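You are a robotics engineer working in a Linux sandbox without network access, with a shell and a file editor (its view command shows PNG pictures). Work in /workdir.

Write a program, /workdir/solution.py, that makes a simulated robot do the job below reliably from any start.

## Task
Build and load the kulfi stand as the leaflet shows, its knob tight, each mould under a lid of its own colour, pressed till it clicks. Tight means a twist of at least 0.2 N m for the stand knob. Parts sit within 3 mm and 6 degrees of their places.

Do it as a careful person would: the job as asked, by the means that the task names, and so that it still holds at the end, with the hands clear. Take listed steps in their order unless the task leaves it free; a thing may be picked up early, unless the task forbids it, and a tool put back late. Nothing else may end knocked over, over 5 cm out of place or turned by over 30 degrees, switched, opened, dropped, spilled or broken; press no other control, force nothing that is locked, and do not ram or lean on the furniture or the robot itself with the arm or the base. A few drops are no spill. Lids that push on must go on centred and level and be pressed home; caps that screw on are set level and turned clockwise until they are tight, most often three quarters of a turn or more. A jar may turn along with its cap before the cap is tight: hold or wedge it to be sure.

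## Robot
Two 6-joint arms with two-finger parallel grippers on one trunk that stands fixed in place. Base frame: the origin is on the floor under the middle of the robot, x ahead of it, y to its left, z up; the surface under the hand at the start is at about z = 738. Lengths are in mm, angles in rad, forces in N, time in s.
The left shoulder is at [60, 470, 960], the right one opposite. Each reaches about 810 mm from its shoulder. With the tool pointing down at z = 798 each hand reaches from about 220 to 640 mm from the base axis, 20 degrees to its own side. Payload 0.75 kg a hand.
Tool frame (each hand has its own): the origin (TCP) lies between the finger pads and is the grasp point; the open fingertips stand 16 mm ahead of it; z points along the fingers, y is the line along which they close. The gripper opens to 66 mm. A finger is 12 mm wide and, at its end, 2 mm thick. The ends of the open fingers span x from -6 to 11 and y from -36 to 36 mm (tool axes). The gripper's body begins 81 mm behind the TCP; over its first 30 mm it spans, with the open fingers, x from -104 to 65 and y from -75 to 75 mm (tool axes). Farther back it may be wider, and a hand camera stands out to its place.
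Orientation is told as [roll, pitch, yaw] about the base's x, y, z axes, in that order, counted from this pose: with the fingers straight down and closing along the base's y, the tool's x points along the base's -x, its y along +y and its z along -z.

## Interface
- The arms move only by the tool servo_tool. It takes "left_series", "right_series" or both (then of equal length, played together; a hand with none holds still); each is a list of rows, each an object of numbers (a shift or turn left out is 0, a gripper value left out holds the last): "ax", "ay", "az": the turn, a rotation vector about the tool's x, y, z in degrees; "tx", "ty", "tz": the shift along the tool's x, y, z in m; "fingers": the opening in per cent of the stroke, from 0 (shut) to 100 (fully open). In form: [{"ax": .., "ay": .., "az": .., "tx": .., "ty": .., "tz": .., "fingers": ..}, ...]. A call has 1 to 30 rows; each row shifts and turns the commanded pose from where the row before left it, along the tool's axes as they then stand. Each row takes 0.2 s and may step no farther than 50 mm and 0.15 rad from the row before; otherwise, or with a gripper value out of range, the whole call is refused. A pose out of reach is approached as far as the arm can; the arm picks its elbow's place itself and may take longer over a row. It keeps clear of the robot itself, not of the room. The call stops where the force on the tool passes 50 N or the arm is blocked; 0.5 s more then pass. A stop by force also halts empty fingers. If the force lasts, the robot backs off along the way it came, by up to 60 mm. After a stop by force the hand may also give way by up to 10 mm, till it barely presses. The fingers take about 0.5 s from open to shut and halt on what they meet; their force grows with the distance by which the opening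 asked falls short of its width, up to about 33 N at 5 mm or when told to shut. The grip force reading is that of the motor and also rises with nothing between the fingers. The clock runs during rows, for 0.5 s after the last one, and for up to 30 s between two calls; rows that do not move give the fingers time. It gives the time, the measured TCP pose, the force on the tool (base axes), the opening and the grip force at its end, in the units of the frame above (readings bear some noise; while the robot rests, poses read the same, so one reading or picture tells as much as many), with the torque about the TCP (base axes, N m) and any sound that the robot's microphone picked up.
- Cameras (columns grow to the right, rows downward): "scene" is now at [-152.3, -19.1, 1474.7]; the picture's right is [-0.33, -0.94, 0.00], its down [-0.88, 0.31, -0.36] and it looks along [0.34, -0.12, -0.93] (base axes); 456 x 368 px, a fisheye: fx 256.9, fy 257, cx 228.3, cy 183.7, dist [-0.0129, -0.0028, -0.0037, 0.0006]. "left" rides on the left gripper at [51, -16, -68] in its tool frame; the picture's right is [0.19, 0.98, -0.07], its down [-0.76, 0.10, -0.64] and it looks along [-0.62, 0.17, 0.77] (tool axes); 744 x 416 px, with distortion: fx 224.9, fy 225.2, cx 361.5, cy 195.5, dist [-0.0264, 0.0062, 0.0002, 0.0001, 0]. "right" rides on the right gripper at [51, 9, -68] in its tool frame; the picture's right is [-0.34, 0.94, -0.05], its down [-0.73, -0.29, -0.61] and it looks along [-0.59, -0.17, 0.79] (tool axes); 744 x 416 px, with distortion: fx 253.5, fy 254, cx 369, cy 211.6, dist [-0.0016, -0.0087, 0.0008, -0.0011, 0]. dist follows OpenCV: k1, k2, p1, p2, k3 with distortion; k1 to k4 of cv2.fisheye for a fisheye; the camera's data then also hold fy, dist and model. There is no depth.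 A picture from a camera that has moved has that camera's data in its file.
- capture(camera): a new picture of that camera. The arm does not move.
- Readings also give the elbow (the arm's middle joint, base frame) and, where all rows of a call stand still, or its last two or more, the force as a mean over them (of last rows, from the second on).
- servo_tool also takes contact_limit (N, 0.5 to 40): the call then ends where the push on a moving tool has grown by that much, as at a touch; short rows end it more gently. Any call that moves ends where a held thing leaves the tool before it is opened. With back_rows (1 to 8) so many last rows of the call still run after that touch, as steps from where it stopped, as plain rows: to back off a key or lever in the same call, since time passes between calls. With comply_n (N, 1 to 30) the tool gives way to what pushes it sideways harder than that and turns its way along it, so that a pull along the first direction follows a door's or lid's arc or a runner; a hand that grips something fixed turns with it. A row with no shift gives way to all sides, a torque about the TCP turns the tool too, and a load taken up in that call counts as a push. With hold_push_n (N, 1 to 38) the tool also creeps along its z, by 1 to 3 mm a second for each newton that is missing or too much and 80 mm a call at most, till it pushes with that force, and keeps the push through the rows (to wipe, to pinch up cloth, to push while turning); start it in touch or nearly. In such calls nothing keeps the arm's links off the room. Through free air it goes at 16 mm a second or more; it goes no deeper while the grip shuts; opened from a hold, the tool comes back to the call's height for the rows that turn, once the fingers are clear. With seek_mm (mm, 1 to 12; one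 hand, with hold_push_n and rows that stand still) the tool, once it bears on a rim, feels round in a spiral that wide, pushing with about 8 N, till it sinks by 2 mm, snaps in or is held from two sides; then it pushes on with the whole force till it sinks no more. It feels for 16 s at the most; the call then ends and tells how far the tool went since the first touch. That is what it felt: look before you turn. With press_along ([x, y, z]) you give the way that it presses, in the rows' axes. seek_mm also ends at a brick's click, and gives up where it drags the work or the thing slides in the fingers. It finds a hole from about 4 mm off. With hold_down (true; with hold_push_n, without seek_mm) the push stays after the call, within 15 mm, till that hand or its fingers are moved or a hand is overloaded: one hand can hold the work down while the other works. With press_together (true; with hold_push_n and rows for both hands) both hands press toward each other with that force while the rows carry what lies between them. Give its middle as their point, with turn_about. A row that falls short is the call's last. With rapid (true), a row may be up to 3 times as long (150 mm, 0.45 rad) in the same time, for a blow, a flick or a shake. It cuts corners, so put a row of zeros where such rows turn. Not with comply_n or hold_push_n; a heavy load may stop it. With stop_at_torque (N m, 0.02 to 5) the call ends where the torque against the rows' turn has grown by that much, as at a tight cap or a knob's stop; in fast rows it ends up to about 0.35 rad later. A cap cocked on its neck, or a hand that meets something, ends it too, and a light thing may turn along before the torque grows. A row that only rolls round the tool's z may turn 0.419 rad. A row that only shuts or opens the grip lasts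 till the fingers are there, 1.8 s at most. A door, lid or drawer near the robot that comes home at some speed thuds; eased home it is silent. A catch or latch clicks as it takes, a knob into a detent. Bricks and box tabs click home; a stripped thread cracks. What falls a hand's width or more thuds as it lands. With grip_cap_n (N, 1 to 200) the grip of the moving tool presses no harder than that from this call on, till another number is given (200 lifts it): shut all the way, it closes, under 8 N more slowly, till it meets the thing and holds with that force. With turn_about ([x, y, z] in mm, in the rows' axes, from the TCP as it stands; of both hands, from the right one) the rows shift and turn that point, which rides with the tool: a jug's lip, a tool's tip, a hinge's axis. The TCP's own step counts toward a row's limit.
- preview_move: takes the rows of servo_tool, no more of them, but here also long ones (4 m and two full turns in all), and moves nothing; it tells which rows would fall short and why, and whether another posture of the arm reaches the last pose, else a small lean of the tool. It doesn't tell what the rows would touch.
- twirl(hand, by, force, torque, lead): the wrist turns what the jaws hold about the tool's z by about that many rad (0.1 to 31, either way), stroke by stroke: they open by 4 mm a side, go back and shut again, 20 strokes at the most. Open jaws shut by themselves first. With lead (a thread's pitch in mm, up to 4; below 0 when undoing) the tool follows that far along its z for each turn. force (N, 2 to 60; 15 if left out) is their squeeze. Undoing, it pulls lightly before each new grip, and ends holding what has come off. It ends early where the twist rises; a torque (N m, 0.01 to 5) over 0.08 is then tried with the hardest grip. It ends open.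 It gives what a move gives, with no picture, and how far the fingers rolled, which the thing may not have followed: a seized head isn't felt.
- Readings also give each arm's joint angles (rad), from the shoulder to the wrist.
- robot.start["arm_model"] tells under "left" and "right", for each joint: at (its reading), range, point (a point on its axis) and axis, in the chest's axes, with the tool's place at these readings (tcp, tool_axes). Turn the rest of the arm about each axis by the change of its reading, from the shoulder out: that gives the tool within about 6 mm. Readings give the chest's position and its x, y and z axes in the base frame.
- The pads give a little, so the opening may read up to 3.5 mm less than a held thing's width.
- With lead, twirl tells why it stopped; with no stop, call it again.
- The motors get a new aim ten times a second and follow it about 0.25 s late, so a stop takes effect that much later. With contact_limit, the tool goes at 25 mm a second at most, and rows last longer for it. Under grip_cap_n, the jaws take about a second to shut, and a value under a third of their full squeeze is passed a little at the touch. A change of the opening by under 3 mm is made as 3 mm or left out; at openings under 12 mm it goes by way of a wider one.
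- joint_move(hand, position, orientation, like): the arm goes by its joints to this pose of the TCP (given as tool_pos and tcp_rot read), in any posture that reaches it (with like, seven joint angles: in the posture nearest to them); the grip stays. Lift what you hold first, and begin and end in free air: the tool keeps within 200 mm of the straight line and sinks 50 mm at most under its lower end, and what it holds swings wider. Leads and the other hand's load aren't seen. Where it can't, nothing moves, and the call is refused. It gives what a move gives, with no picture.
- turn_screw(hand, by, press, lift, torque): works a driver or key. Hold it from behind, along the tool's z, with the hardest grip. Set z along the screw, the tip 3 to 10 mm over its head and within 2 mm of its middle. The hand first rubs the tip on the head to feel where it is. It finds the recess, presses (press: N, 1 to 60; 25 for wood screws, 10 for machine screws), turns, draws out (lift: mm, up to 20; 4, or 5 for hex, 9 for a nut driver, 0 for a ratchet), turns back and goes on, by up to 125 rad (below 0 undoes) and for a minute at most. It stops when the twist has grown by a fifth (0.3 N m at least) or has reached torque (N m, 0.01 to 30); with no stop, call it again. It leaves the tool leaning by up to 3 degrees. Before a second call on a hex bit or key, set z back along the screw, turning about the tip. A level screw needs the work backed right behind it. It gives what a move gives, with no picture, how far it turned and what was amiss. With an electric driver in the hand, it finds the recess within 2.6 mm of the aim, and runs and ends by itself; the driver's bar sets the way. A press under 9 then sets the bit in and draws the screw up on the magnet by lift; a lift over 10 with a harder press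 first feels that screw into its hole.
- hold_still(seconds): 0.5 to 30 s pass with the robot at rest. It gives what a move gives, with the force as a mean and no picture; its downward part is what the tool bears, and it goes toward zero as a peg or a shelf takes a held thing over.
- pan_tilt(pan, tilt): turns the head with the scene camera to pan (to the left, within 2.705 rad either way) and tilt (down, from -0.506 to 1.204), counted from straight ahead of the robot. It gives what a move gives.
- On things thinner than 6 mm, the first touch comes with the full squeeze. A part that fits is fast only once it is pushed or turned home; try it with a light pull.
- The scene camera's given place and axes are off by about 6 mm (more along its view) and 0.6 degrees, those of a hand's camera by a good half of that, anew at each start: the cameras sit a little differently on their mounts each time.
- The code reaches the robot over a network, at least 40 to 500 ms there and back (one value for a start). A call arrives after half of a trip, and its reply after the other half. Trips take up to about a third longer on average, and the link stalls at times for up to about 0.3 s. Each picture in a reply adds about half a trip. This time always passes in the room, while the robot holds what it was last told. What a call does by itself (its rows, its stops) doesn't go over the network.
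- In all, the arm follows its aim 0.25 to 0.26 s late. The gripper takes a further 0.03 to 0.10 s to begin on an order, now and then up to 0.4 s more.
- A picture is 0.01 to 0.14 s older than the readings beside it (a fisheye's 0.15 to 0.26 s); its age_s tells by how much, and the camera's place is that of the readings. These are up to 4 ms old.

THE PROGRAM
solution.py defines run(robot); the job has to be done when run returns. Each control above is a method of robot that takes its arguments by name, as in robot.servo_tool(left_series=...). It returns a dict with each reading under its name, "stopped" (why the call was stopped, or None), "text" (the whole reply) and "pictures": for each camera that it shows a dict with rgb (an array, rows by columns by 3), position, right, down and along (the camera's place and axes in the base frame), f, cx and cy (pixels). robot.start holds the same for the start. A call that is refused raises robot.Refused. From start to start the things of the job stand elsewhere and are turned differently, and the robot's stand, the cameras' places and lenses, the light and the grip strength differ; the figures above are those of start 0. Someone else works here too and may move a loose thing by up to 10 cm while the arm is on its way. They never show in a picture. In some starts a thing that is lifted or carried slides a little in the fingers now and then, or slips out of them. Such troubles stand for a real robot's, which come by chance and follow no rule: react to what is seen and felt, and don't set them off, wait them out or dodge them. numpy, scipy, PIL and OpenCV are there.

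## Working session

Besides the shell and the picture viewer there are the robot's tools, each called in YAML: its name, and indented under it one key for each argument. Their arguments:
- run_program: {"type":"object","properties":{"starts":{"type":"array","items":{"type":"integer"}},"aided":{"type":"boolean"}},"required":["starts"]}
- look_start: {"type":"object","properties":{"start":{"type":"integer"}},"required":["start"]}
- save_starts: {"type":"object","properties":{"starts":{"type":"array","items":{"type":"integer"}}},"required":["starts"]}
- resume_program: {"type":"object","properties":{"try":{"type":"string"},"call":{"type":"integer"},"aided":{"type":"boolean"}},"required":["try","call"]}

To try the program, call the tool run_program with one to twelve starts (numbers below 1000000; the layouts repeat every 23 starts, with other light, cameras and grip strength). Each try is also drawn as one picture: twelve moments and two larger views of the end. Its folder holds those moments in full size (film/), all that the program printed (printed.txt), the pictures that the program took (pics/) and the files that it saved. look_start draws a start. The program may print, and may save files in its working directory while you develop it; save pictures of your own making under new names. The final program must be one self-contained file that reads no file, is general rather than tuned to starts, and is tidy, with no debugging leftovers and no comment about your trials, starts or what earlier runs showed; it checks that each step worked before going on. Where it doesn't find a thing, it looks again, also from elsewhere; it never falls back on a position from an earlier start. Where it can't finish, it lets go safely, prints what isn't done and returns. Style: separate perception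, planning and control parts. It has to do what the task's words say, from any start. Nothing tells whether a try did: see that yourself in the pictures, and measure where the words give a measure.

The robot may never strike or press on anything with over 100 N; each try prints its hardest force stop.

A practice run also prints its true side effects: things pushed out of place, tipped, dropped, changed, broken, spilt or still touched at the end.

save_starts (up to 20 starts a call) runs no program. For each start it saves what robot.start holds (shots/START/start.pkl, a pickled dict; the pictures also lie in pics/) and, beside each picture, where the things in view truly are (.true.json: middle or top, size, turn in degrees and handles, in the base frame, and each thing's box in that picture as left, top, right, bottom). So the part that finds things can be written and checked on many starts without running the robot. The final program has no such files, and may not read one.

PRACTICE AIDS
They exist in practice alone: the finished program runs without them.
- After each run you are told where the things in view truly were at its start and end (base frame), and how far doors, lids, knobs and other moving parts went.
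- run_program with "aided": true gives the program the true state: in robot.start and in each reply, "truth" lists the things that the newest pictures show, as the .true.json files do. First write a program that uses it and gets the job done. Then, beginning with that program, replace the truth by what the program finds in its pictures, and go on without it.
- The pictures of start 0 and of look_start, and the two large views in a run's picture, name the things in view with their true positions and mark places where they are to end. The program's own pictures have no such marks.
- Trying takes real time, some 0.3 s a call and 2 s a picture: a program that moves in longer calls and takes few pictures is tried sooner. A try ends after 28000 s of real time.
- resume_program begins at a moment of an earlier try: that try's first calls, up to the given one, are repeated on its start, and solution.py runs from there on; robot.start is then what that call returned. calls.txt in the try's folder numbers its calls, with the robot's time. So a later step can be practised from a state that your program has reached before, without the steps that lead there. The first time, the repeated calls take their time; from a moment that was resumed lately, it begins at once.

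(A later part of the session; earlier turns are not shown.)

```bash
cd /workdir && wc -l src/* && cat mk.sh && cat dev/dbg.py dev/drops.py dev/sub.py
```

```text
  167 src/a_geometry.py
  251 src/b_vision.py
  195 src/c_parts.py
  199 src/d_survey.py
   36 src/e_leaflet.py
   53 src/f_tracking.py
  194 src/g_planning.py
  338 src/h_control.py
  149 src/i_bench.py
  217 src/j_job.py
 1799 total
#!/bin/bash
cd /workdir; cat src/*.py "$@" > solution.py
if [ -n "$CK" ]; then python - "$CK" >> solution.py <<'P'
import sys,base64,pickle
n,b=pickle.load(open(sys.argv[1],'rb'));print('STATE=(%d,%r)'%(n,base64.b64encode(b)));print('resume at call',n,file=sys.stderr)
P
fi

import pickle,time,traceback,sys
np.set_printoptions(suppress=True,linewidth=220,precision=2)
OUT=open('out.txt','w');VIEWS=[];TRUTH=[None];T0=time.time()
def log(*a): print(*a,file=OUT,flush=True)
cn=dict(yell='yellow',mang='yellow',pink='pink',rose='pink',gree='green',pist='green')
def dots(im,view,shape,pose,u,col,k=1,r=10,cover=()):
    o=outline(view,shape,pose,u,cover);px=view.project(pose.at(o.points))
    for p in px[o.exposed&view.visible(px)]: cv2.circle(im,tuple((((p+.5)*k-.5)*16).clip(-1e5,1e5).astype(int).tolist()),r,col,-1,cv2.LINE_AA,4)
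class Spy:
    def __init__(s,r): s.r=r;s.start=r.start;s.Refused=r.Refused;s.n=0;s.pic=None
    def __getattr__(s,k):
        def f(**a):
            x=getattr(s.r,k)(**a);s.n+=1;SPY[0]=s
            if x.get('truth'): TRUTH[0]=x['truth']
            s.t=x.get('time',getattr(s,'t',0))
            if k=='capture': s.pic=x['pictures'][a['camera']]
            extra=[l for l in x['text'].split('\n') if l and not l.startswith(('time','left_','right_','chest','head','left j','right j'))]
            if extra and k!='capture': log('   #%d %s: %s'%(s.n,k,' / '.join(extra)[:400]))
            return x
        return f
SPY=[None]
_look=Arm.look
def look(s):
    v=_look(s);v.n=SPY[0].n;v.rec=dict(n=v.n,hand=s.name,pic=dict(SPY[0].pic,rgb=cv2.imencode('.png',SPY[0].pic['rgb'])[1]),gap=s.gap(),fits=[],truth=TRUTH[0]);VIEWS.append(v.rec);return v
Arm.look=look
_fit=fit
def fit(views,shape,pose,scale,*a,**k):
    f=_fit(views,shape,pose,scale,*a,**k)
    if hasattr(views[-1],'rec'):
        fr=sys._getframe(1)
        while fr.f_code.co_name[0]=='<': fr=fr.f_back
        p=fr.f_locals.get('thing') or fr.f_locals.get('part');n=(p.kind.name,p.colour) if isinstance(p,Part) else None
        log('  fit',fr.f_code.co_name,p,[v.n for v in views if hasattr(v,'n')],'sup %.2f seen %.2f'%(f.support,f.seen),'p',f.pose.p.round(1),'d',(f.pose.p-pose.p).round(1),'ax',(f.pose.R[:2,2]/DEG).round(1))
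        for v in views:
            if hasattr(v,'rec'): v.rec['fits']+=[((q.kind.name,q.colour),scale,tuple(f.pose@p.pose.inverse()@q.pose),f.support) for q in p.parts] if isinstance(p,Stand) else [(n,scale,tuple(f.pose),f.support)]
    return f
_settle=Arm.settle
def settle(s,goal,point,*a,**k):
    n=SPY[0].n;r=_settle(s,goal,point,*a,**k);log('  settle #%d tries'%SPY[0].n,SPY[0].n-n,s.pose().at(point)-goal.at(point),'trim',(s.trim*1e3).round(0));return r
Arm.settle=settle
def dump(job):
    pickle.dump((VIEWS,{a.name:{k:(tuple(v) if isinstance(v,Pose) else v) for k,v in a.model.__dict__.items()} for a in job.bench.arms}),open('views.pkl','wb'))
def truth_of(part):
    c=[t for t in TRUTH[0] if t['name'].endswith(part.kind.name) and cn.get(t['name'][:4])==part.colour]
    return min(c,key=lambda t:length(np.array(t['centre'])-part.pose.p)) if c else None
import io,base64
STATE=None
class Pk(pickle.Pickler):
    def persistent_id(s,o):
        if isinstance(o,Spy): return 'robot'
        if isinstance(o,Kind): return o.name.upper()
        if isinstance(o,type) and globals().get(o.__name__) is o and o.__module__==__name__: return o.__name__
class Un(pickle.Unpickler):
    def persistent_load(s,k): return SPY[0] if k=='robot' else globals()[k]
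def checkpoint(job,name,**extra):
    for a in job.bench.arms: a.reading={k:v for k,v in a.reading.items() if k not in('pictures','truth')}
    b=io.BytesIO();Pk(b).dump((job,extra));pickle.dump((SPY[0].n,b.getvalue()),open('ck_%s.pkl'%name,'wb'));log('CK',name,SPY[0].n,'t=%.0f'%(time.time()-T0))
def begin(robot):
    SPY[0]=Spy(robot)
    if STATE is None: return Job(SPY[0]),{}
    SPY[0].n=STATE[0];return Un(io.BytesIO(base64.b64decode(STATE[1]))).load()
def brief(arm):
    return '#%d %s'%(SPY[0].n,(arm.load_pose().p if arm.load else arm.pose().p).round(1))+' gap %.1f M %.2f Fz %.0f'%(arm.gap(),arm.torque(),arm.reading[arm.name+'_contact_force'][2])
def traced(name):
    f=globals()[name]
    def g(arm,*a,**k):
        n=SPY[0].n
        try: return f(arm,*a,**k)
        finally: log(' ',name,arm.name[0],'%d calls'%(SPY[0].n-n),brief(arm),*['to %s'%x.p.round(1) for x in a if isinstance(x,Pose) and name!='take'],*(['lean %.0f'%(np.arccos(-arm.pose().R[2,2])/DEG),'T',tshort(a[0])] if name=='take' else []))
    globals()[name]=g
def tshort(part):
    t=TRUTH[0] and truth_of(part);return t and (t['centre'],t['tilt'],t['foot_top_z'][0])
for _n in 'take drag enter lower screw tighten regrip press straighten'.split(): traced(_n)
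_sink=Arm.sink
def sink(s,d):
    _sink(s,d)
    if d>0: log('   peck',brief(s))
Arm.sink=sink
_print=print
def print(*a,**k):
    if 'file' in k: _print(*a,**k)
    else: log('!!!! #%d'%SPY[0].n,*a);_print('#%d'%SPY[0].n,str(a[0])[:110])
_persist=Job.persist
def persist(s,seat):
    k=len(s.bench.stand.parts);checkpoint(s,str(k));log('=====',k,seat.part,'t=%.0f'%SPY[0].t);_persist(s,seat);log('  done',tshort(seat.part),tshort(s.bench.part(BASE)))
    if k>=LAST: raise Trouble('enough')
Job.persist=persist
LAST=99
def seats(s):
    b=s.bench;M=b.stand.parts
    while len(M)<16:
        k=len(M)-1
        if k<3: yield Seat(b.part((TUBE,DISC,KNOB)[k]),M[0]);continue
        if not hasattr(s,'holes'): b.locate(b.stand);s.holes=loading_holes(b.part(DISC),b.left.model)
        yield Seat(s.handiest(MOULD,b.order[k-3]),b.part(DISC),s.holes[k-3]) if k<9 else Seat(s.handiest(LID,M[k-5].colour),M[k-5])
Job.seats=seats
def run(robot):
    job,X=begin(robot);SPY[0].t=0
    try:
        if STATE is None: job.bench.survey();log(job.bench.order,'scale %.3f'%job.bench.stand.scale)
        for seat in job.seats(): job.persist(seat)
        print('ALL DONE')
    except Trouble as e: print('STOP %s'%e)
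    except Exception: log(traceback.format_exc());print('CRASH')
    try: job.withdraw()
    except Exception: log(traceback.format_exc())
    log('END t=%.0f real %.0f'%(SPY[0].t,time.time()-T0));dump(job)
DROPPED=set()
_aim=Job.aim
def aim(s,arm,seat):
    b=s.bench;k=len(b.stand.parts);rng=np.random.default_rng(int(b.stand.scale*1e6))
    plan={int(rng.integers(1,4)):'way',4:'way',int(rng.integers(5,10)):'way',10:'way',11:'seat',13:'way',14:'seat'}
    how=plan.get(k) if k not in DROPPED else None
    if how is None: return _aim(s,arm,seat)
    DROPPED.add(k)
    if how=='way':
        mouth=Pose(seat.mouth().p,s.carry(arm,[seat.rest()],seat.fitting.roll).R)
        up,across,_=route(arm.model,b.room(),arm.points(),arm.goal_pose(),mouth.moved(22*UP)@arm.hold)
        arm.follow([up,across[:int(np.random.default_rng(k+int(b.stand.scale*1e6)).integers(4,17))]])
    else:
        m=_aim(s,arm,seat);hover(arm,m.moved([3,2,0]),1,above=6)
    log('DROP',how,brief(arm));ld=arm.load;arm.load=None;arm.grip(66);arm.grip(0);arm.load=ld
    raise Trouble('dropped on purpose')
Job.aim=aim
def sub(f,a,b):
    import glob;f=glob.glob('/workdir/src/%s*'%f)[0] if len(f)==1 else f
    s=open(f).read();assert s.count(a)==1,(f,a,s.count(a));open(f,'w').write(s.replace(a,b,1))
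def cut(f,a,b,new):
    import glob;f=glob.glob('/workdir/src/%s*'%f)[0] if len(f)==1 else f
    s=open(f).read();i=s.index(a);j=s.index(b,i+1) if b else len(s);open(f,'w').write(s[:i]+new+s[j:])
```

```bash
cd /workdir && cat src/f_* src/g_*
```

```text
# ----------------------------------------------------------------------------------------------
# Perception: finding a thing again, on the table or in the hand
# ----------------------------------------------------------------------------------------------

def vacant(places, parts):
    places = places[(places[:, 0] > 200) & (places[:, 0] < LEAFLETS[0] + 15)]
    for part in parts:
        off = places - part.pose.p
        places = places[(length(level(off)) > 0.8 * part.radius) | (off[:, 2] > max(part.height - 8, 18))]
    return places


def recognise(views, thing, places, cover, count=1, yaws=(0.0,), free_height=True, tilt=None):
    """The exact pose of a part or the stand, if it shows at one of the places; else None.
    Away from where it was, it has to show more clearly."""
    shape, kind = thing.edges, thing.kind
    matches = best_first(match for yaw in yaws for match in search(
        views, shape, about(2, yaw) @ thing.pose.R, thing.scale, places, count, blur=1.6, hidden=0.2))
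    fits = [fit(views, shape, match.pose, thing.scale, (8, 8, 5 * free_height), tilt or kind.wobble, 0.2, kind.focus,
                reaches=(6, 4, 3, 2, 2), cover=cover, slack=thing.slack) for match in matches[:count]]
    best = max(fits, key=lambda found: found.support * min(found.seen, 0.6))
    unmoved = length(level(best.pose.p - thing.pose.p)) < 3
    clear = best.support > (0.48 if unmoved else 0.6) and best.seen > (0.08 if isinstance(thing, Stand) else 0.25)
    return best.pose if clear else None


def recognise_fallen(views, part, places, cover, yaws):
    """The pose of a part that has come down on the table, on its foot or on its side; else None."""
    pose = recognise(views, Part(part.kind, part.colour, part.scale), places, cover, 3, yaws, tilt=0.1)
    if pose or part.kind.name not in LYING:
        return pose
    lying = Part(part.kind, part.colour, part.scale, Pose(np.zeros(3), about(1, LYING[part.kind.name][0])))
    return recognise(views, lying, places[::2] + 10 * UP, cover, 4, np.arange(0, 360, 6) * DEG, tilt=0.1)


def is_upturned(views, lid):
    """Whether a lid shows its inner wall rather than its stud."""
    stud, wall = (np.mean([match_scores(view, shape, lid.pose, lid.scale, level_grid(1.5, 0.75), blur=0.8).max()
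                           for view in views]) for shape in (cone(6.3, 11, 6.3, 20.3, "any", 16), [Ring(20, 10.2, "dark")]))
    return wall > stud + 0.15


def find_hold(view, part, hold):
    """How the hand truly holds a part, given how it is thought to; None if the part is not there.
    The outlines of knob and lid tell too little about their tilt, and the knob's about its height."""
    tool = view.model.tool(view.state)
    shift = (3, 3, 0.2 if part.kind is KNOB else 3)
    tilt = 0.002 if part.kind in (KNOB, LID) else 0.1
    found = fit([view], part.edges, tool @ hold.inverse(), part.scale, shift, tilt, 0.05 * (part.kind is DISC),
                part.kind.grip[1], reaches=(10, 7, 4, 3, 2, 2))
    return found.pose.inverse() @ tool if found.support > 0.4 else None


# ----------------------------------------------------------------------------------------------
# Planning: free room, viewpoints, grasps and routes
# ----------------------------------------------------------------------------------------------

# Boxes round the gripper's rail, the housing behind it and the wrist: spans in x, y and z.
HAND_BOXES = [((-35, 35), (-75, 75), (-111, -81)), ((-104, -35), (-30, 30), (-120, -90)),
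              ((-35, 35), (-35, 35), (-230, -200))]

LEFT_WALL = 590.0           # y
PLATFORM = (215.0, 835.0)   # x of the front edge and z of the top of the robot's own platform
PAD = np.array([2.5, 0.0, 13.0])    # where the fingertips meet a part, in the tool frame
ON_AXIS = np.array([0.7, 0.0, 13.0])    # the same for a part that the wrist is to turn
DEEP = np.array([2.0, 0.0, 2.0])        # and for one that is dragged
TRAY = 8.0                  # thickness
CUPS = 38.0                 # height above the table of the cups in which the moulds wait


def hand_points(model, gap):
    """Points on a hand with its camera, in the tool frame."""
    boxes = HAND_BOXES + [model.mount().p[:, None] + [(-10, 17), (-12, 12), (-20, 10)]]
    grids = [itertools.product(*(np.linspace(low, high, 2 + int((high - low) / 32)) for low, high in box))
             for box in boxes]
    return np.concatenate([finger_points(gap, -1), finger_points(gap, 1), list(itertools.chain(*grids))])


class Room:
    """What a hand keeps clear of: the furniture, and the given parts as upright columns."""

    def __init__(self, floor, parts):
        self.floor = floor
        self.columns = np.array([
            [*part.at(z) + UP * radius * part.scale * length(part.pose.R[:2, 2]), radius * part.scale]
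            for part in parts for radius, z in part.kind.profile[1::2]]).reshape(-1, 4)

    def clearance(self, points, relief=0.0):
        """The least distance of some points from anything, with the wall and the leaflets set back by relief."""
        x, y, z = points.reshape(-1, 3).T
        beside = np.hypot(x[:, None] - self.columns[:, 0], y[:, None] - self.columns[:, 1]) - self.columns[:, 3]
        gaps = [np.maximum(beside, z[:, None] - self.columns[:, 2]), z - self.floor,
                np.minimum(LEFT_WALL - y, LEAFLETS[0] + LEAFLETS[1] * (z - self.floor) - x) + relief,
                np.maximum(x - PLATFORM[0], z - PLATFORM[1])]
        return min(gap.min(initial=np.inf) for gap in gaps)


def viewpoint(model, target, yaw, lean, distance, gaze=20 * DEG):
    """The tool pose that shows a target at some distance, by the angle gaze off the fingers' way."""
    axes = tool_axes(yaw, lean)
    return Pose(target - axes @ (model.mount().p + distance * np.array([-np.sin(gaze), 0, np.cos(gaze)])), axes)


def viewpoints(model, room, target, choices, spare=30.0):
    """Those tool poses that the arm can safely take, for choices of (yaw off its own line, lean, distance)."""
    poses = []
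    for yaw, lean, distance in choices:
        yaw = bearing(target - model.shoulder) + np.sign(model.shoulder[1]) * yaw * DEG
        q = model.angles(viewpoint(model, target, yaw, lean * DEG, distance))
        if model.margin(q) > -0.1 and room.clearance(model.tool(q).at(hand_points(model, OPEN))) > spare:
            poses.append(model.tool(q))
    return poses


def hold_on(part, lean):
    """The tool's pose in the frame of a part that it grips."""
    axes = tool_axes(0.0, lean)
    return Pose(part.kind.grip[1] * part.scale * UP - axes @ {"knob": ON_AXIS, "base": DEEP}.get(part.kind.name, PAD), axes)


def opening(part):
    """The gap at which the fingers pass a part freely."""
    return 2 * part.kind.grip[0] * part.scale + 13


def best_spin(model, room, part, pose, hold, pull=(0, 0, 0), roll=0.0, spare=0.0):
    """The part's pose, turned about its own axis to where the hand holds it best: clear of things, with
    the wrist rolled as asked and the fingers closing along a pull. None if it can't be held with an
    angle to spare in each joint."""
    points, options = hand_points(model, opening(part)), []
    for yaw in np.arange(0, 360, 7.5) * DEG:
        spun = pose @ upright(np.zeros(3), yaw)
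        low, high = (spun.moved(lift * UP) @ hold for lift in (0, part.height + 40))
        q = model.angles(low)
        margin = min(model.margin(q), model.margin(model.angles(high)))
        clearance = room.clearance(low.at(points)) if margin > spare else 0
        if clearance > 1:
            freedom = min(clearance / 8, 1) + min(room.clearance(high.at(points)) / 30, 1) + min(2 * margin, 0.5)
            options.append(Match(freedom - 0.2 * abs(q[3]) - 0.1 * abs(q[5] - roll) - abs(spun.R[:, 0] @ pull), spun))
    return best_first(options)[0].pose if options else None


def plan_grasp(model, room, part, target, steepest=60, pull=(0, 0, 0)):
    """The tool pose that grips a part, leaning as little as is needed to bring it to a target too."""
    leans = sorted(range(-steepest, steepest + 1, 5), key=lambda lean: abs(lean) + 12 * (lean < 0))
    for spare, lean in itertools.product((0.18, 0.0), leans):
        hold = hold_on(part, lean * DEG)
        start = best_spin(model, room, part, part.pose, hold, pull)
        if start and best_spin(model, room, part, target, hold, spare=spare):
            return start @ hold
    return None


def plan_turn_over(model, room, lid, place):
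    """A grasp of an upturned lid, and its pose low over a place from which it falls the right way up."""
    for height, across in itertools.product((40, 50, 60), heading(np.arange(0, 360, 45) * DEG)):
        tipped = Pose(place.p + height * UP, turn(122 * DEG * across))
        grasp = plan_grasp(model, room, lid, tipped)
        if grasp:
            return grasp, tipped
    return None, None


# How a kind of part goes onto the part that carries it. mouth and rest: the heights of its foot above
# the carrier's at which it enters and at which it comes to rest; steepest: how far the hand may lean,
# in degrees; aside: how far off it is held to leave the seat in view; roll: where the wrist should be;
# catch: how far it sinks at least when it enters.
Fitting = namedtuple("Fitting", "mouth rest steepest aside roll catch", defaults=(60, 0.0, 0.0, 2.8))
FITTINGS = {
    "tube": Fitting(79.3, 9.0),
    "disc": Fitting(79.3, 51.4, aside=185),
    "knob": Fitting(79.3, 74.6, steepest=0, roll=-2.3, catch=1.6),
    "mould": Fitting(3.5, -42.4),
    "lid": Fitting(91.7, 86.1, steepest=15, aside=55),
}


class Seat:
    """The place of a part on its carrier."""

    def __init__(self, part, carrier, offset=(0, 0, 0)):
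        self.part, self.carrier, self.offset = part, carrier, offset
        self.fitting = FITTINGS[part.kind.name]
        self.loose = part.kind in (KNOB, LID)       # till it has been tightened or has clicked

    def at(self, height):
        return upright(self.carrier.pose.at((self.offset + height * UP) * self.carrier.scale))

    def mouth(self):
        return self.at(self.fitting.mouth)

    def rest(self):
        return self.at(self.fitting.rest)

    def is_taken(self):
        off = self.part.pose.p - self.rest().p
        return length(level(off)) < 4.5 and -10 < off[2] < 4


def loading_holes(disc, model):
    """The disc's holes in clockwise order, beginning with the three that are farthest from an arm."""
    farthest = length(disc.pose.at(HOLE_PLACES) - model.shoulder).argmax()
    return HOLE_PLACES[(farthest + 1 - np.arange(6)) % 6]


def stand_place(left, right, stand, others):
    """A place to which the stand can slide, and where both hands reach it from straight above.
    None if it stands about as well where it is."""
    places = np.vstack([stand.pose.p, table_places(stand.pose.p[2], 5.0)])
    ways = places - stand.pose.p
    free = places[:, 0] > PLATFORM[0] + stand.radius + 15
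    for part in others:
        beside = level(part.pose.p - stand.pose.p)
        nearest = ways * np.clip(ways @ beside / (length(ways) ** 2 + 1e-9), 0, 1)[:, None]
        free &= length(beside - nearest) > min(stand.radius + part.radius + 20, length(beside) - 2)
    reach = np.maximum(length(level(places - right.shoulder)),
                       length(level(places - left.shoulder)) + HOLE_RING * stand.scale - 20)
    best = np.where(free, reach, np.inf).argmin()
    return upright(places[best]) if reach[0] > reach[best] + 14 else None


def spare_places(part, others, table):
    """Free places on the bare strip of the table in front of the boards, the nearest first."""
    places = np.array([(290, y, table) for y in range(-400, 401, 40)])
    for other in others:
        places = places[length(level(places - other.pose.p)) > part.radius + 2 * other.radius + 25]
    return [upright(place) for place in sorted(places, key=lambda place: length(place - part.pose.p))]


def straight(model, start, end):
    """Joint angles along a straight line between two tool poses."""
    spin = turn_vector(end.R @ start.R.T)
    shares = np.linspace(0, 1, 2 + int(length(end.p - start.p) / 10 + length(spin) / 0.1))
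    return np.array([model.angles(Pose(start.p + share * (end.p - start.p), turn(share * spin) @ start.R))
                     for share in shares])


def route(model, room, points, start, goal, spare=20.0):
    """Legs of joint angles: straight up, across above all that is in the way, and straight down."""
    for relief, height in itertools.product((0, spare), min(start.p[2], goal.p[2]) + np.arange(0, 400, 15)):
        up, down = (straight(model, end, end.moved(UP * max(height - end.p[2], 0))) for end in (start, goal))
        across = np.linspace(up[-1], down[-1], 24)
        if all(room.clearance(model.tool(q).at(points), relief) > spare for q in across):
            return [up, across, down[::-1]]
    return None
```

```bash
cd /workdir && cat src/h_* src/i_*
```

```text
# ----------------------------------------------------------------------------------------------
# Control: one arm
# ----------------------------------------------------------------------------------------------

class Trouble(Exception):
    """A step did not work."""


class Snug(Trouble):
    """A turn ended because its torque had grown."""


class Arm:
    """Moves an arm by its joints and makes up for their softness and friction.

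    goal is where the joints are meant to be, aim what they are told in order to get there.
    """

    STIFFNESS = np.array([43, 265, 227, 10.4, 37, 10.4]) * 1000     # N mm / rad
    DESCENT = np.array([1, 1, 1, 1, -1, 1])                         # how joints turn as the tool sinks

    def __init__(self, robot, name):
        self.robot, self.name = robot, name
        self.model = ArmModel(robot.start, name)
        self.reading = robot.start
        self.aim = self.goal = self.angles()
        self.direction = self.DESCENT
        self.trim = np.zeros(6)
        self.load = self.hold = None        # the part in the hand, and the tool's pose in its frame
        self.snaps = 0                      # how many have been heard
        self.anchor()

    def anchor(self):
        """Gives the aim as an absolute pose, so that the steps that follow start from a known one."""
        pose = self.model.forward(self.aim)
        with suppress(self.robot.Refused):
            self.reading = self.robot.joint_move(
                hand=self.name, position=pose.p.tolist(), like=self.reading[f"{self.name}_joint angles"],
                orientation=Rotation.from_matrix(pose.R @ TOOL_DOWN).as_euler("xyz").tolist())

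    def angles(self):
        return self.model.inverse(read_pose(self.reading, self.name))

    def pose(self):
        return self.model.tool(self.angles())

    def goal_pose(self):
        return self.model.tool(self.goal)

    def load_pose(self):
        return self.pose() @ self.hold.inverse()

    def gap(self):
        return self.reading[f"{self.name}_finger_gap"]

    def torque(self):
        """The torque with which the load resists a clockwise turn."""
        return self.reading[f"{self.name}_moment"][2]

    def grips(self, part):
        """Whether the fingers stand as far apart as the part is thick."""
        return -4.5 < self.gap() - 2 * part.kind.grip[0] * part.scale < 2.5

    def points(self):
        """Points on the hand and its load, in the tool frame."""
        points = hand_points(self.model, self.gap())
        return np.vstack([points, self.hold.local(self.load.surface())]) if self.load else points

    def look(self):
        return self.model.view(self.robot.capture(camera=self.name)["pictures"][self.name], self.gap())

    def lag(self, q):
        """How far the joints come to rest off their aim: by their sag, and by friction against the way they turn."""
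        weight = 0.0425 * length(level(self.model.forward(q).p - self.model.shoulder))
        return ([0, weight + 5, 7, 0, 0, 0] - self.direction * [2, weight - 1, 5, 3, 3, 2.5]) / 1000

    def send(self, aims, gap=None, **options):
        """Plays joint aims as rows of servo_tool."""
        rows = []
        for aim in aims:
            whole = self.model.forward(self.aim).inverse() @ self.model.forward(aim)
            widest = 0.14 if np.any(aim[:5] != self.aim[:5]) else 0.41
            count = 1 + int(max(length(whole.p) / 46, length(turn_vector(whole.R)) / widest))
            for q in np.linspace(self.aim, aim, count + 1)[1:]:
                step = self.model.forward(self.aim).inverse() @ self.model.forward(q)
                values = np.concatenate([step.p / 1000, turn_vector(step.R) / DEG]).round(9).tolist()
                rows.append(dict(zip(("tx", "ty", "tz", "ax", "ay", "az"), values)))
                self.aim = q
        if gap is not None:
            rows[0]["fingers"] = float(np.clip(100 * gap / OPEN, 0, 100))
        for first in range(0, len(rows), 30):
            self.reading = self.robot.servo_tool(**{f"{self.name}_series": rows[first:first + 30]}, **options)
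            text = self.reading["text"]
            self.snaps += "snap" in text or "click" in text
            if self.reading["stopped"] or "out of reach" in text:
                self.aim = self.goal = self.angles()
                raise (Snug if "torque grew" in text else Trouble)(self.reading["stopped"] or "a pose was out of reach")
            if self.load and gap is None and self.gap() < 3:
                raise Trouble(f"the {self.load} has left the fingers")

    def follow(self, legs, step=40.0, gap=None):
        """Goes along legs of joint angles, each eased in and out, by at most step mm a row."""
        aims = []
        for leg in legs:
            leg = np.vstack([self.goal, leg])
            strides = np.maximum(length(np.diff(self.model.forward(leg).p, axis=0)), 200 * length(np.diff(leg, axis=0)))
            way = np.concatenate([[0], np.cumsum(strides)])
            times = np.linspace(0, 1, 2 + int(1.5 * way[-1] / step + min(way[-1], 2)))[1:]
            for gone in way[-1] * times**2 * (3 - 2 * times):
                q = np.array([np.interp(gone, way, angles) for angles in leg.T])
                self.direction = np.where(abs(q - self.goal) > 1e-4, np.sign(q - self.goal), self.direction)
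                self.goal = q
                aims.append(q - self.lag(q) + self.trim)
        self.send(aims + aims[-1:], gap)

    def travel(self, goal, room, spare=20.0):
        legs = route(self.model, room, self.points(), self.goal_pose(), goal, spare)
        if legs is None:
            raise Trouble(f"the {self.name} hand has no free way")
        self.trim = np.zeros(6)
        self.follow(legs)
        self.anchor()

    def move(self, goal, step=10.0, gap=None):
        """Goes straight to a tool pose."""
        self.follow([straight(self.model, self.goal_pose(), goal)], step, gap)

    def dip(self, q, depth):
        """Joint angles that take the tool lower by the shoulder alone, which is the truest way."""
        return q + np.eye(6)[1] * depth / length(level(self.model.forward(q).p - self.model.shoulder))

    def settle(self, goal, point, tolerance, above=0.0, tries=4):
        """Hovers where a dip leads a point of the tool to its goal. The joints stick a little
        differently each time, so the arm comes in anew till the point is within the tolerance."""
        q = self.dip(self.model.angles(goal), -above)
        slopes = self.model.jacobian(q, self.model.forward(q).at(point))
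        sinking = np.sign(np.linalg.solve(slopes, [0, 0, -1, 0, 0, 0]) + 2e-4 * self.DESCENT)
        sinking[1] = 1
        for _ in range(tries):
            self.follow([q - 0.014 * sinking, q], 10.0)
            miss = self.pose().at(point) - self.model.tool(q).at(point)
            if length(miss - slopes[:3, 1] * miss[2] / slopes[2, 1]) < tolerance and abs(miss[2]) < 1.5 + above / 2:
                return
            self.trim = np.clip(self.trim + 0.6 * (q - self.angles()), -0.02, 0.02)

    def sink(self, depth):
        self.follow([self.dip(self.goal, depth)], 3.0)

    def rest(self):
        """Stays where it is without pressing on anything: in the middle of the joints' friction."""
        self.goal, self.direction, self.trim = self.angles(), np.zeros(6), np.zeros(6)
        self.send(np.linspace(self.aim, self.goal - self.lag(self.goal), 4)[1:])

    def roll(self, angle, step=0.4, **options):
        """Turns the last joint alone."""
        turned = np.eye(6)[5] * angle
        self.goal = self.goal + turned
        self.send(self.aim + np.linspace(0, turned, 2 + int(abs(angle) / step))[1:], **options)

    def push(self, force):
        """Raises by some newtons the force with which the tool bears down."""
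        give = -force * self.model.jacobian(self.goal, self.model.forward(self.goal).at(PAD))[2] / self.STIFFNESS
        self.send(self.aim + np.linspace(0, give, 3 + int(abs(force) / 4))[1:])

    def grip(self, gap):
        self.send([self.aim] * 3, gap)


# ----------------------------------------------------------------------------------------------
# Control: handling the parts
# ----------------------------------------------------------------------------------------------

PECKS = [0.62 * np.sqrt(k) * heading(2.4 * k) for k in range(24)]
STROKE = 2.5        # the wrist's roll to either side while screwing
PITCH = 1.0         # of the knob's thread
THREAD = 6.5        # how far the knob can go down it
TIGHT = 0.42        # N m; twice what is asked, as the reading has the wrist's friction in it
FIRMEST = 44        # N on a lid


def take(arm, part, grasp):
    """Comes down on a part from above and grips it."""
    above = grasp.moved(UP * (part.height - part.kind.grip[1] * part.scale + 10))
    arm.move(above, gap=opening(part))
    arm.settle(above, PAD, 0.7)
    arm.move(grasp, 5)
    arm.grip(0)
    arm.load, arm.hold = part, part.pose.inverse() @ arm.pose()
    if not arm.grips(part):
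        release(arm)
        raise Trouble(f"the fingers missed the {part}")


def release(arm):
    with suppress(Trouble):
        arm.rest()
    arm.grip(opening(arm.load))
    arm.load = None
    arm.move(arm.goal_pose().moved(50 * UP))
    arm.grip(OPEN)


def drag(arm, place):
    """Slides the load over the table. The soft arm falls short, so it aims farther till it is there."""
    grasp = aim = arm.goal_pose()
    for _ in range(4):
        missing = level(place.p - arm.pose().at(PAD))
        if length(missing) < 4:
            break
        aim = aim.moved(missing)
        arm.move(aim, 12)
    arm.move(grasp.moved(level(arm.pose().at(PAD) - grasp.at(PAD))))


def height_over(arm, pose):
    return arm.load_pose().p[2] - pose.p[2]


def hover(arm, pose, tolerance, above=0.0):
    """Brings the load's foot to a pose, or to where a dip leads it there."""
    arm.settle(pose @ arm.hold, arm.hold.local(np.zeros(3)), tolerance, above)


def peck(arm, pose, depth):
    """Dips the load through a pose and tells how far below that it got."""
    hover(arm, pose, 0.5, above=4)
    arm.sink(height_over(arm, pose) + depth)
    return -height_over(arm, pose)


def feel_rim(arm, mouth):
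    """Sets the load lightly on the rim beside a mouth, and returns the mouth at that height."""
    peck(arm, mouth.moved(4.5 * (mouth @ arm.hold).R[:, 1]), 4)
    for depth in (4, 7):
        if -height_over(arm, mouth) > depth - 2:
            arm.sink(3)
    return mouth.moved(UP * height_over(arm, mouth))


def enter(arm, mouth, catch):
    """Pecks round the middle of a close fit till the load goes deeper, by catch, than the time before.
    Returns the mouth as felt."""
    mouth = feel_rim(arm, mouth)
    for offset in PECKS:
        arm.sink(-12)
        depth = peck(arm, mouth.moved(offset), 6)
        if depth > catch:
            return mouth.moved(level(arm.load_pose().p - mouth.p))
        mouth = mouth.moved(-depth * UP)
    raise Trouble(f"the {arm.load} did not enter its seat")


def lower(arm, rest):
    """Lowers the load by stages, and checks that something bears it at the right height."""
    while True:
        height = max(height_over(arm, rest) - 14, -7)
        arm.move(rest.moved(height * UP) @ arm.hold, 5)
        if height_over(arm, rest) > max(height, 0) + 6:
            jiggle(arm, rest)
        elif height == -7:
            break
    if height_over(arm, rest) < -4.5:
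        raise Trouble(f"nothing bears the {arm.load}")
    arm.load.pose = rest


def jiggle(arm, rest):
    """Frees a load that has caught on a ledge, by leaning it lightly to all sides."""
    caught = height_over(arm, rest)
    for way in heading(np.array([180, 0, 90, 270, 135, 315, 225, 45]) * DEG):
        arm.move(rest.moved(rest.R @ way * 4.5 + (caught - 5) * UP) @ arm.hold, 4)
        if height_over(arm, rest) < caught - 1.5:
            return
    raise Trouble(f"the {arm.load} stuck on its way down")


def straighten(arm, point):
    """Rights a leaning mould by its lid, which belongs at a point."""
    axes = arm.load_pose().R
    rest = Pose(point, swing(axes[:, 2], UP) @ axes)
    arm.move(rest.moved(6 * UP) @ arm.hold, 4)
    lower(arm, rest)


def screw(arm):
    """Turns the knob down stroke by stroke, following it along its thread, till it is tight."""
    start, sunk = arm.load.pose, 0.0
    for _ in range(16):
        arm.rest()
        arm.push(5)
        try:
            arm.roll(STROKE - arm.goal[5], 0.2, stop_at_torque=0.14)
        except Snug:
            if tighten(arm):
                return
        sunk = min(sunk + PITCH * (arm.angles()[5] + STROKE) / (2 * np.pi), THREAD)
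        arm.load.pose = start.moved(-sunk * UP)
        regrip(arm, -STROKE - arm.angles()[5])
    raise Trouble("the knob did not become tight")


def tighten(arm):
    """Turns the snug knob on by small steps, bearing down so that the stand stays put."""
    arm.rest()
    arm.push(18)
    for _ in range(9):
        arm.push(2)
        arm.roll(0.05)
        if arm.torque() > TIGHT:
            return True
    return arm.torque() > 0.75 * TIGHT


def regrip(arm, roll=0.0):
    """Opens the fingers, rolls the wrist and grips the load anew."""
    arm.rest()
    arm.grip(opening(arm.load))
    arm.roll(roll)
    arm.rest()
    arm.move(Pose((arm.load.pose @ arm.hold).p, arm.goal_pose().R), 3)
    arm.grip(0)
    if not arm.grips(arm.load):
        raise Trouble(f"the {arm.load} is gone")


def press(arm, snaps):
    """Bears down on the lid harder and harder, till more snaps than the given count have been heard."""
    for _ in range(2):
        arm.rest()
        for _ in range(FIRMEST // 4):
            arm.push(4)
            if arm.snaps > snaps:
                arm.push(4)
                return
        regrip(arm)
    raise Trouble(f"the {arm.load} did not click")


# ----------------------------------------------------------------------------------------------
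# The bench: what is known of the things on it, and where the hands go to look at them
# ----------------------------------------------------------------------------------------------

TABLE = 738.0       # roughly, till the survey has measured it
HEAD_POSES = [(0.05, 0.8), (0.2, 0.9), (-0.1, 0.7)]

# Viewpoints as (yaw off the arm's line, lean, distance).
SURVEY_OWN_SIDE = [(0, 30, 330), (-30, 20, 260), (-85, 0, 250), (0, 5, 230), (85, 0, 250), (55, 25, 280)]
SURVEY_MIDDLE = [(45, 15, 300), (-5, 15, 260)]
LEAFLET_LOOKS = [(0, 35, 300), (25, 35, 250)]
CLOSE_LOOKS = [(yaw, 15, 200) for yaw in (-50, -25, 0, 25, 50)]
WIDE_LOOKS = [(yaw, 10, 300) for yaw in (0, 40)]


class Bench:
    def __init__(self, robot):
        self.robot = robot
        self.arms = self.left, self.right = [Arm(robot, hand) for hand in HANDS]
        self.away = set(self.arms)      # the arms that are not parked
        self.head = HeadModel()
        self.table = TABLE
        self.parts = []
        self.stand = self.order = None

    def part(self, kind):
        return next(part for part in self.parts if part.kind is kind)

    def others(self, thing=None):
        without = self.stand.parts if isinstance(thing, Stand) else [thing]
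        return [part for part in self.parts if part not in without]

    def holder(self, part):
        return next((arm for arm in self.arms if arm.load is part), None)

    def free_arms(self, point):
        """The arms that hold nothing, the one nearer to a point first."""
        return sorted((arm for arm in self.arms if not arm.load), key=lambda arm: length(arm.model.shoulder - point))

    def room(self, without=None, floor=CUPS):
        return Room(self.table + floor, [part for part in self.others(without) if not self.holder(part)])

    def go(self, arm, pose, spare=20.0):
        """Takes one hand to a pose, once the other one is out of the way."""
        for other in self.away - {arm}:
            self.park(other)
        self.away.add(arm)
        arm.travel(pose, self.room(), spare)

    def park(self, arm):
        pose = Pose(np.array([270, np.sign(arm.model.shoulder[1]) * 440, 1000]), TOOL_DOWN)
        if arm.load:
            pose = Pose(pose.p + [60, 0, -60], tool_axes(0.0, np.arcsin(-arm.hold.R[2, 0])))
        arm.travel(pose, self.room())
        self.away.discard(arm)

    def looks(self, arm, target, choices):
        """Views of a target from the first and the last of the viewpoints; from farther off where need be."""
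        for farther in range(0, 161, 40):
            poses = viewpoints(arm.model, self.room(), target, np.add(choices, [0, 0, farther]))
            if len(poses) > len(choices) / 2:
                break
        views = []
        for pose in poses[:1] + poses[1:][-1:]:
            self.go(arm, pose)
            views.append(arm.look())
        return views

    def survey(self):
        """Finds all parts and the errors of arms and cameras, and reads the leaflet."""
        for pan, tilt in HEAD_POSES:
            self.robot.pan_tilt(pan=pan, tilt=tilt)
            for arm in self.arms:
                self.park(arm)
            for model in (self.head, self.left.model, self.right.model):
                model.errors = np.zeros_like(model.errors)
            overview = self.robot.capture(camera="scene")["pictures"]["scene"]
            self.parts = spot_kit(self.head.view(overview), TABLE)
            coloured = np.mean([part.at(part.kind.focus) for part in self.parts if part.colour], axis=0)
            left_views, right_views = self.tour(self.left, coloured), self.tour(self.right, self.part(DISC).pose.p)
            tube = self.part(TUBE)
            sightings = calibrate(self.head.view(overview), left_views + right_views, self.others(tube))
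            if all(sum(sighting.view.model is arm.model for sighting in sightings) >= 8 for arm in self.arms):
                break
        else:
            raise Trouble("the parts could not be made out")
        self.stand = Stand(self.part(BASE))
        self.table, tube.scale = self.stand.pose.p[2], self.stand.scale
        places = vacant(table_places(self.table + TRAY, 3.0), self.others(tube))
        tube.pose = recognise(right_views, tube, places[places[:, 1] < 100], self.others(tube), 3) or tube.pose
        self.order = self.read_order(left_views + right_views)

    def tour(self, arm, side):
        """Views of the arm's own side of the table and of the base, in many postures."""
        pictures, readings = [], []
        for target, choices in ((side, SURVEY_OWN_SIDE), (self.part(BASE).pose.p, SURVEY_MIDDLE)):
            for pose in viewpoints(arm.model, self.room(), target, choices, 40):
                self.go(arm, pose, 35)
                pictures.append(self.robot.capture(camera=arm.name)["pictures"][arm.name])
                readings.append(read_pose(arm.reading, arm.name))
        arm.model.find_mount(pictures, readings)
        return [arm.model.view(picture, OPEN) for picture in pictures]

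    def read_order(self, views):
        """The order of colours that most views of the leaflet show. Looks again till two of them agree."""
        votes = Counter()
        pages = (np.array([LEAFLETS[0] + 50, y, self.table + 100]) for y in (0, 150, -150, 300, -300))
        for batch in itertools.chain([views], (self.looks(self.free_arms(page)[0], page, LEAFLET_LOOKS) for page in pages)):
            votes.update(filter(None, (read_leaflet(view, self.table) for view in batch)))
            if max(votes.values(), default=0) > 1:
                break
        if not votes:
            raise Trouble("the leaflet could not be read")
        return votes.most_common(1)[0][0]

    def find(self, views, thing, middle, radius, **options):
        """Places a thing anew if the views show it within a radius of a point, and tells whether they do."""
        cover = [part for part in self.parts if part is not thing]
        places = middle + level_grid(radius, min(radius / 4, 2.5))
        if radius < 30:
            pose = recognise(views, thing, places, cover, **options)
        else:
            yaws = np.arange(-30, 30, 6) * DEG if thing.kind is DISC else [0.0]
            likely = np.vstack([vacant(places, self.others(thing)), middle + level_grid(8, 2)])
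            pose = recognise(views, thing, likely, cover, 3, yaws, **options)
            if pose is None and thing is not self.stand:
                ground = vacant(level(places) + (self.table + TRAY / 2) * UP, cover)
                pose = recognise_fallen(views, thing, ground, cover, yaws)
        thing.pose = pose or thing.pose
        return bool(pose)

    def locate(self, thing):
        """Looks at a thing from two sides, where it should be or else wherever it seems to be. Returns the views."""
        for guess in itertools.chain([thing.pose.p], self.sweep(thing)):
            views = self.looks(self.free_arms(guess)[0], guess + thing.kind.focus * UP, CLOSE_LOOKS)
            if views and self.find(views, thing, guess, 120):
                return views
        raise Trouble(f"the {thing} was not found")

    def sweep(self, thing):
        """Looks over the whole table, near a lost thing's last place first, and yields where it seems to be."""
        last = level(thing.pose.p) + (self.table + TRAY / 2) * UP
        patches = [np.array([x, y, last[2]]) for x in (340, 580) for y in range(-360, 501, 210)]
        for patch in [last] + sorted(patches, key=lambda patch: length(patch - last)):
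            views = self.looks(self.free_arms(patch)[0], patch, WIDE_LOOKS)
            if views and self.find(views, thing, patch, 170):
                yield thing.pose.p
```

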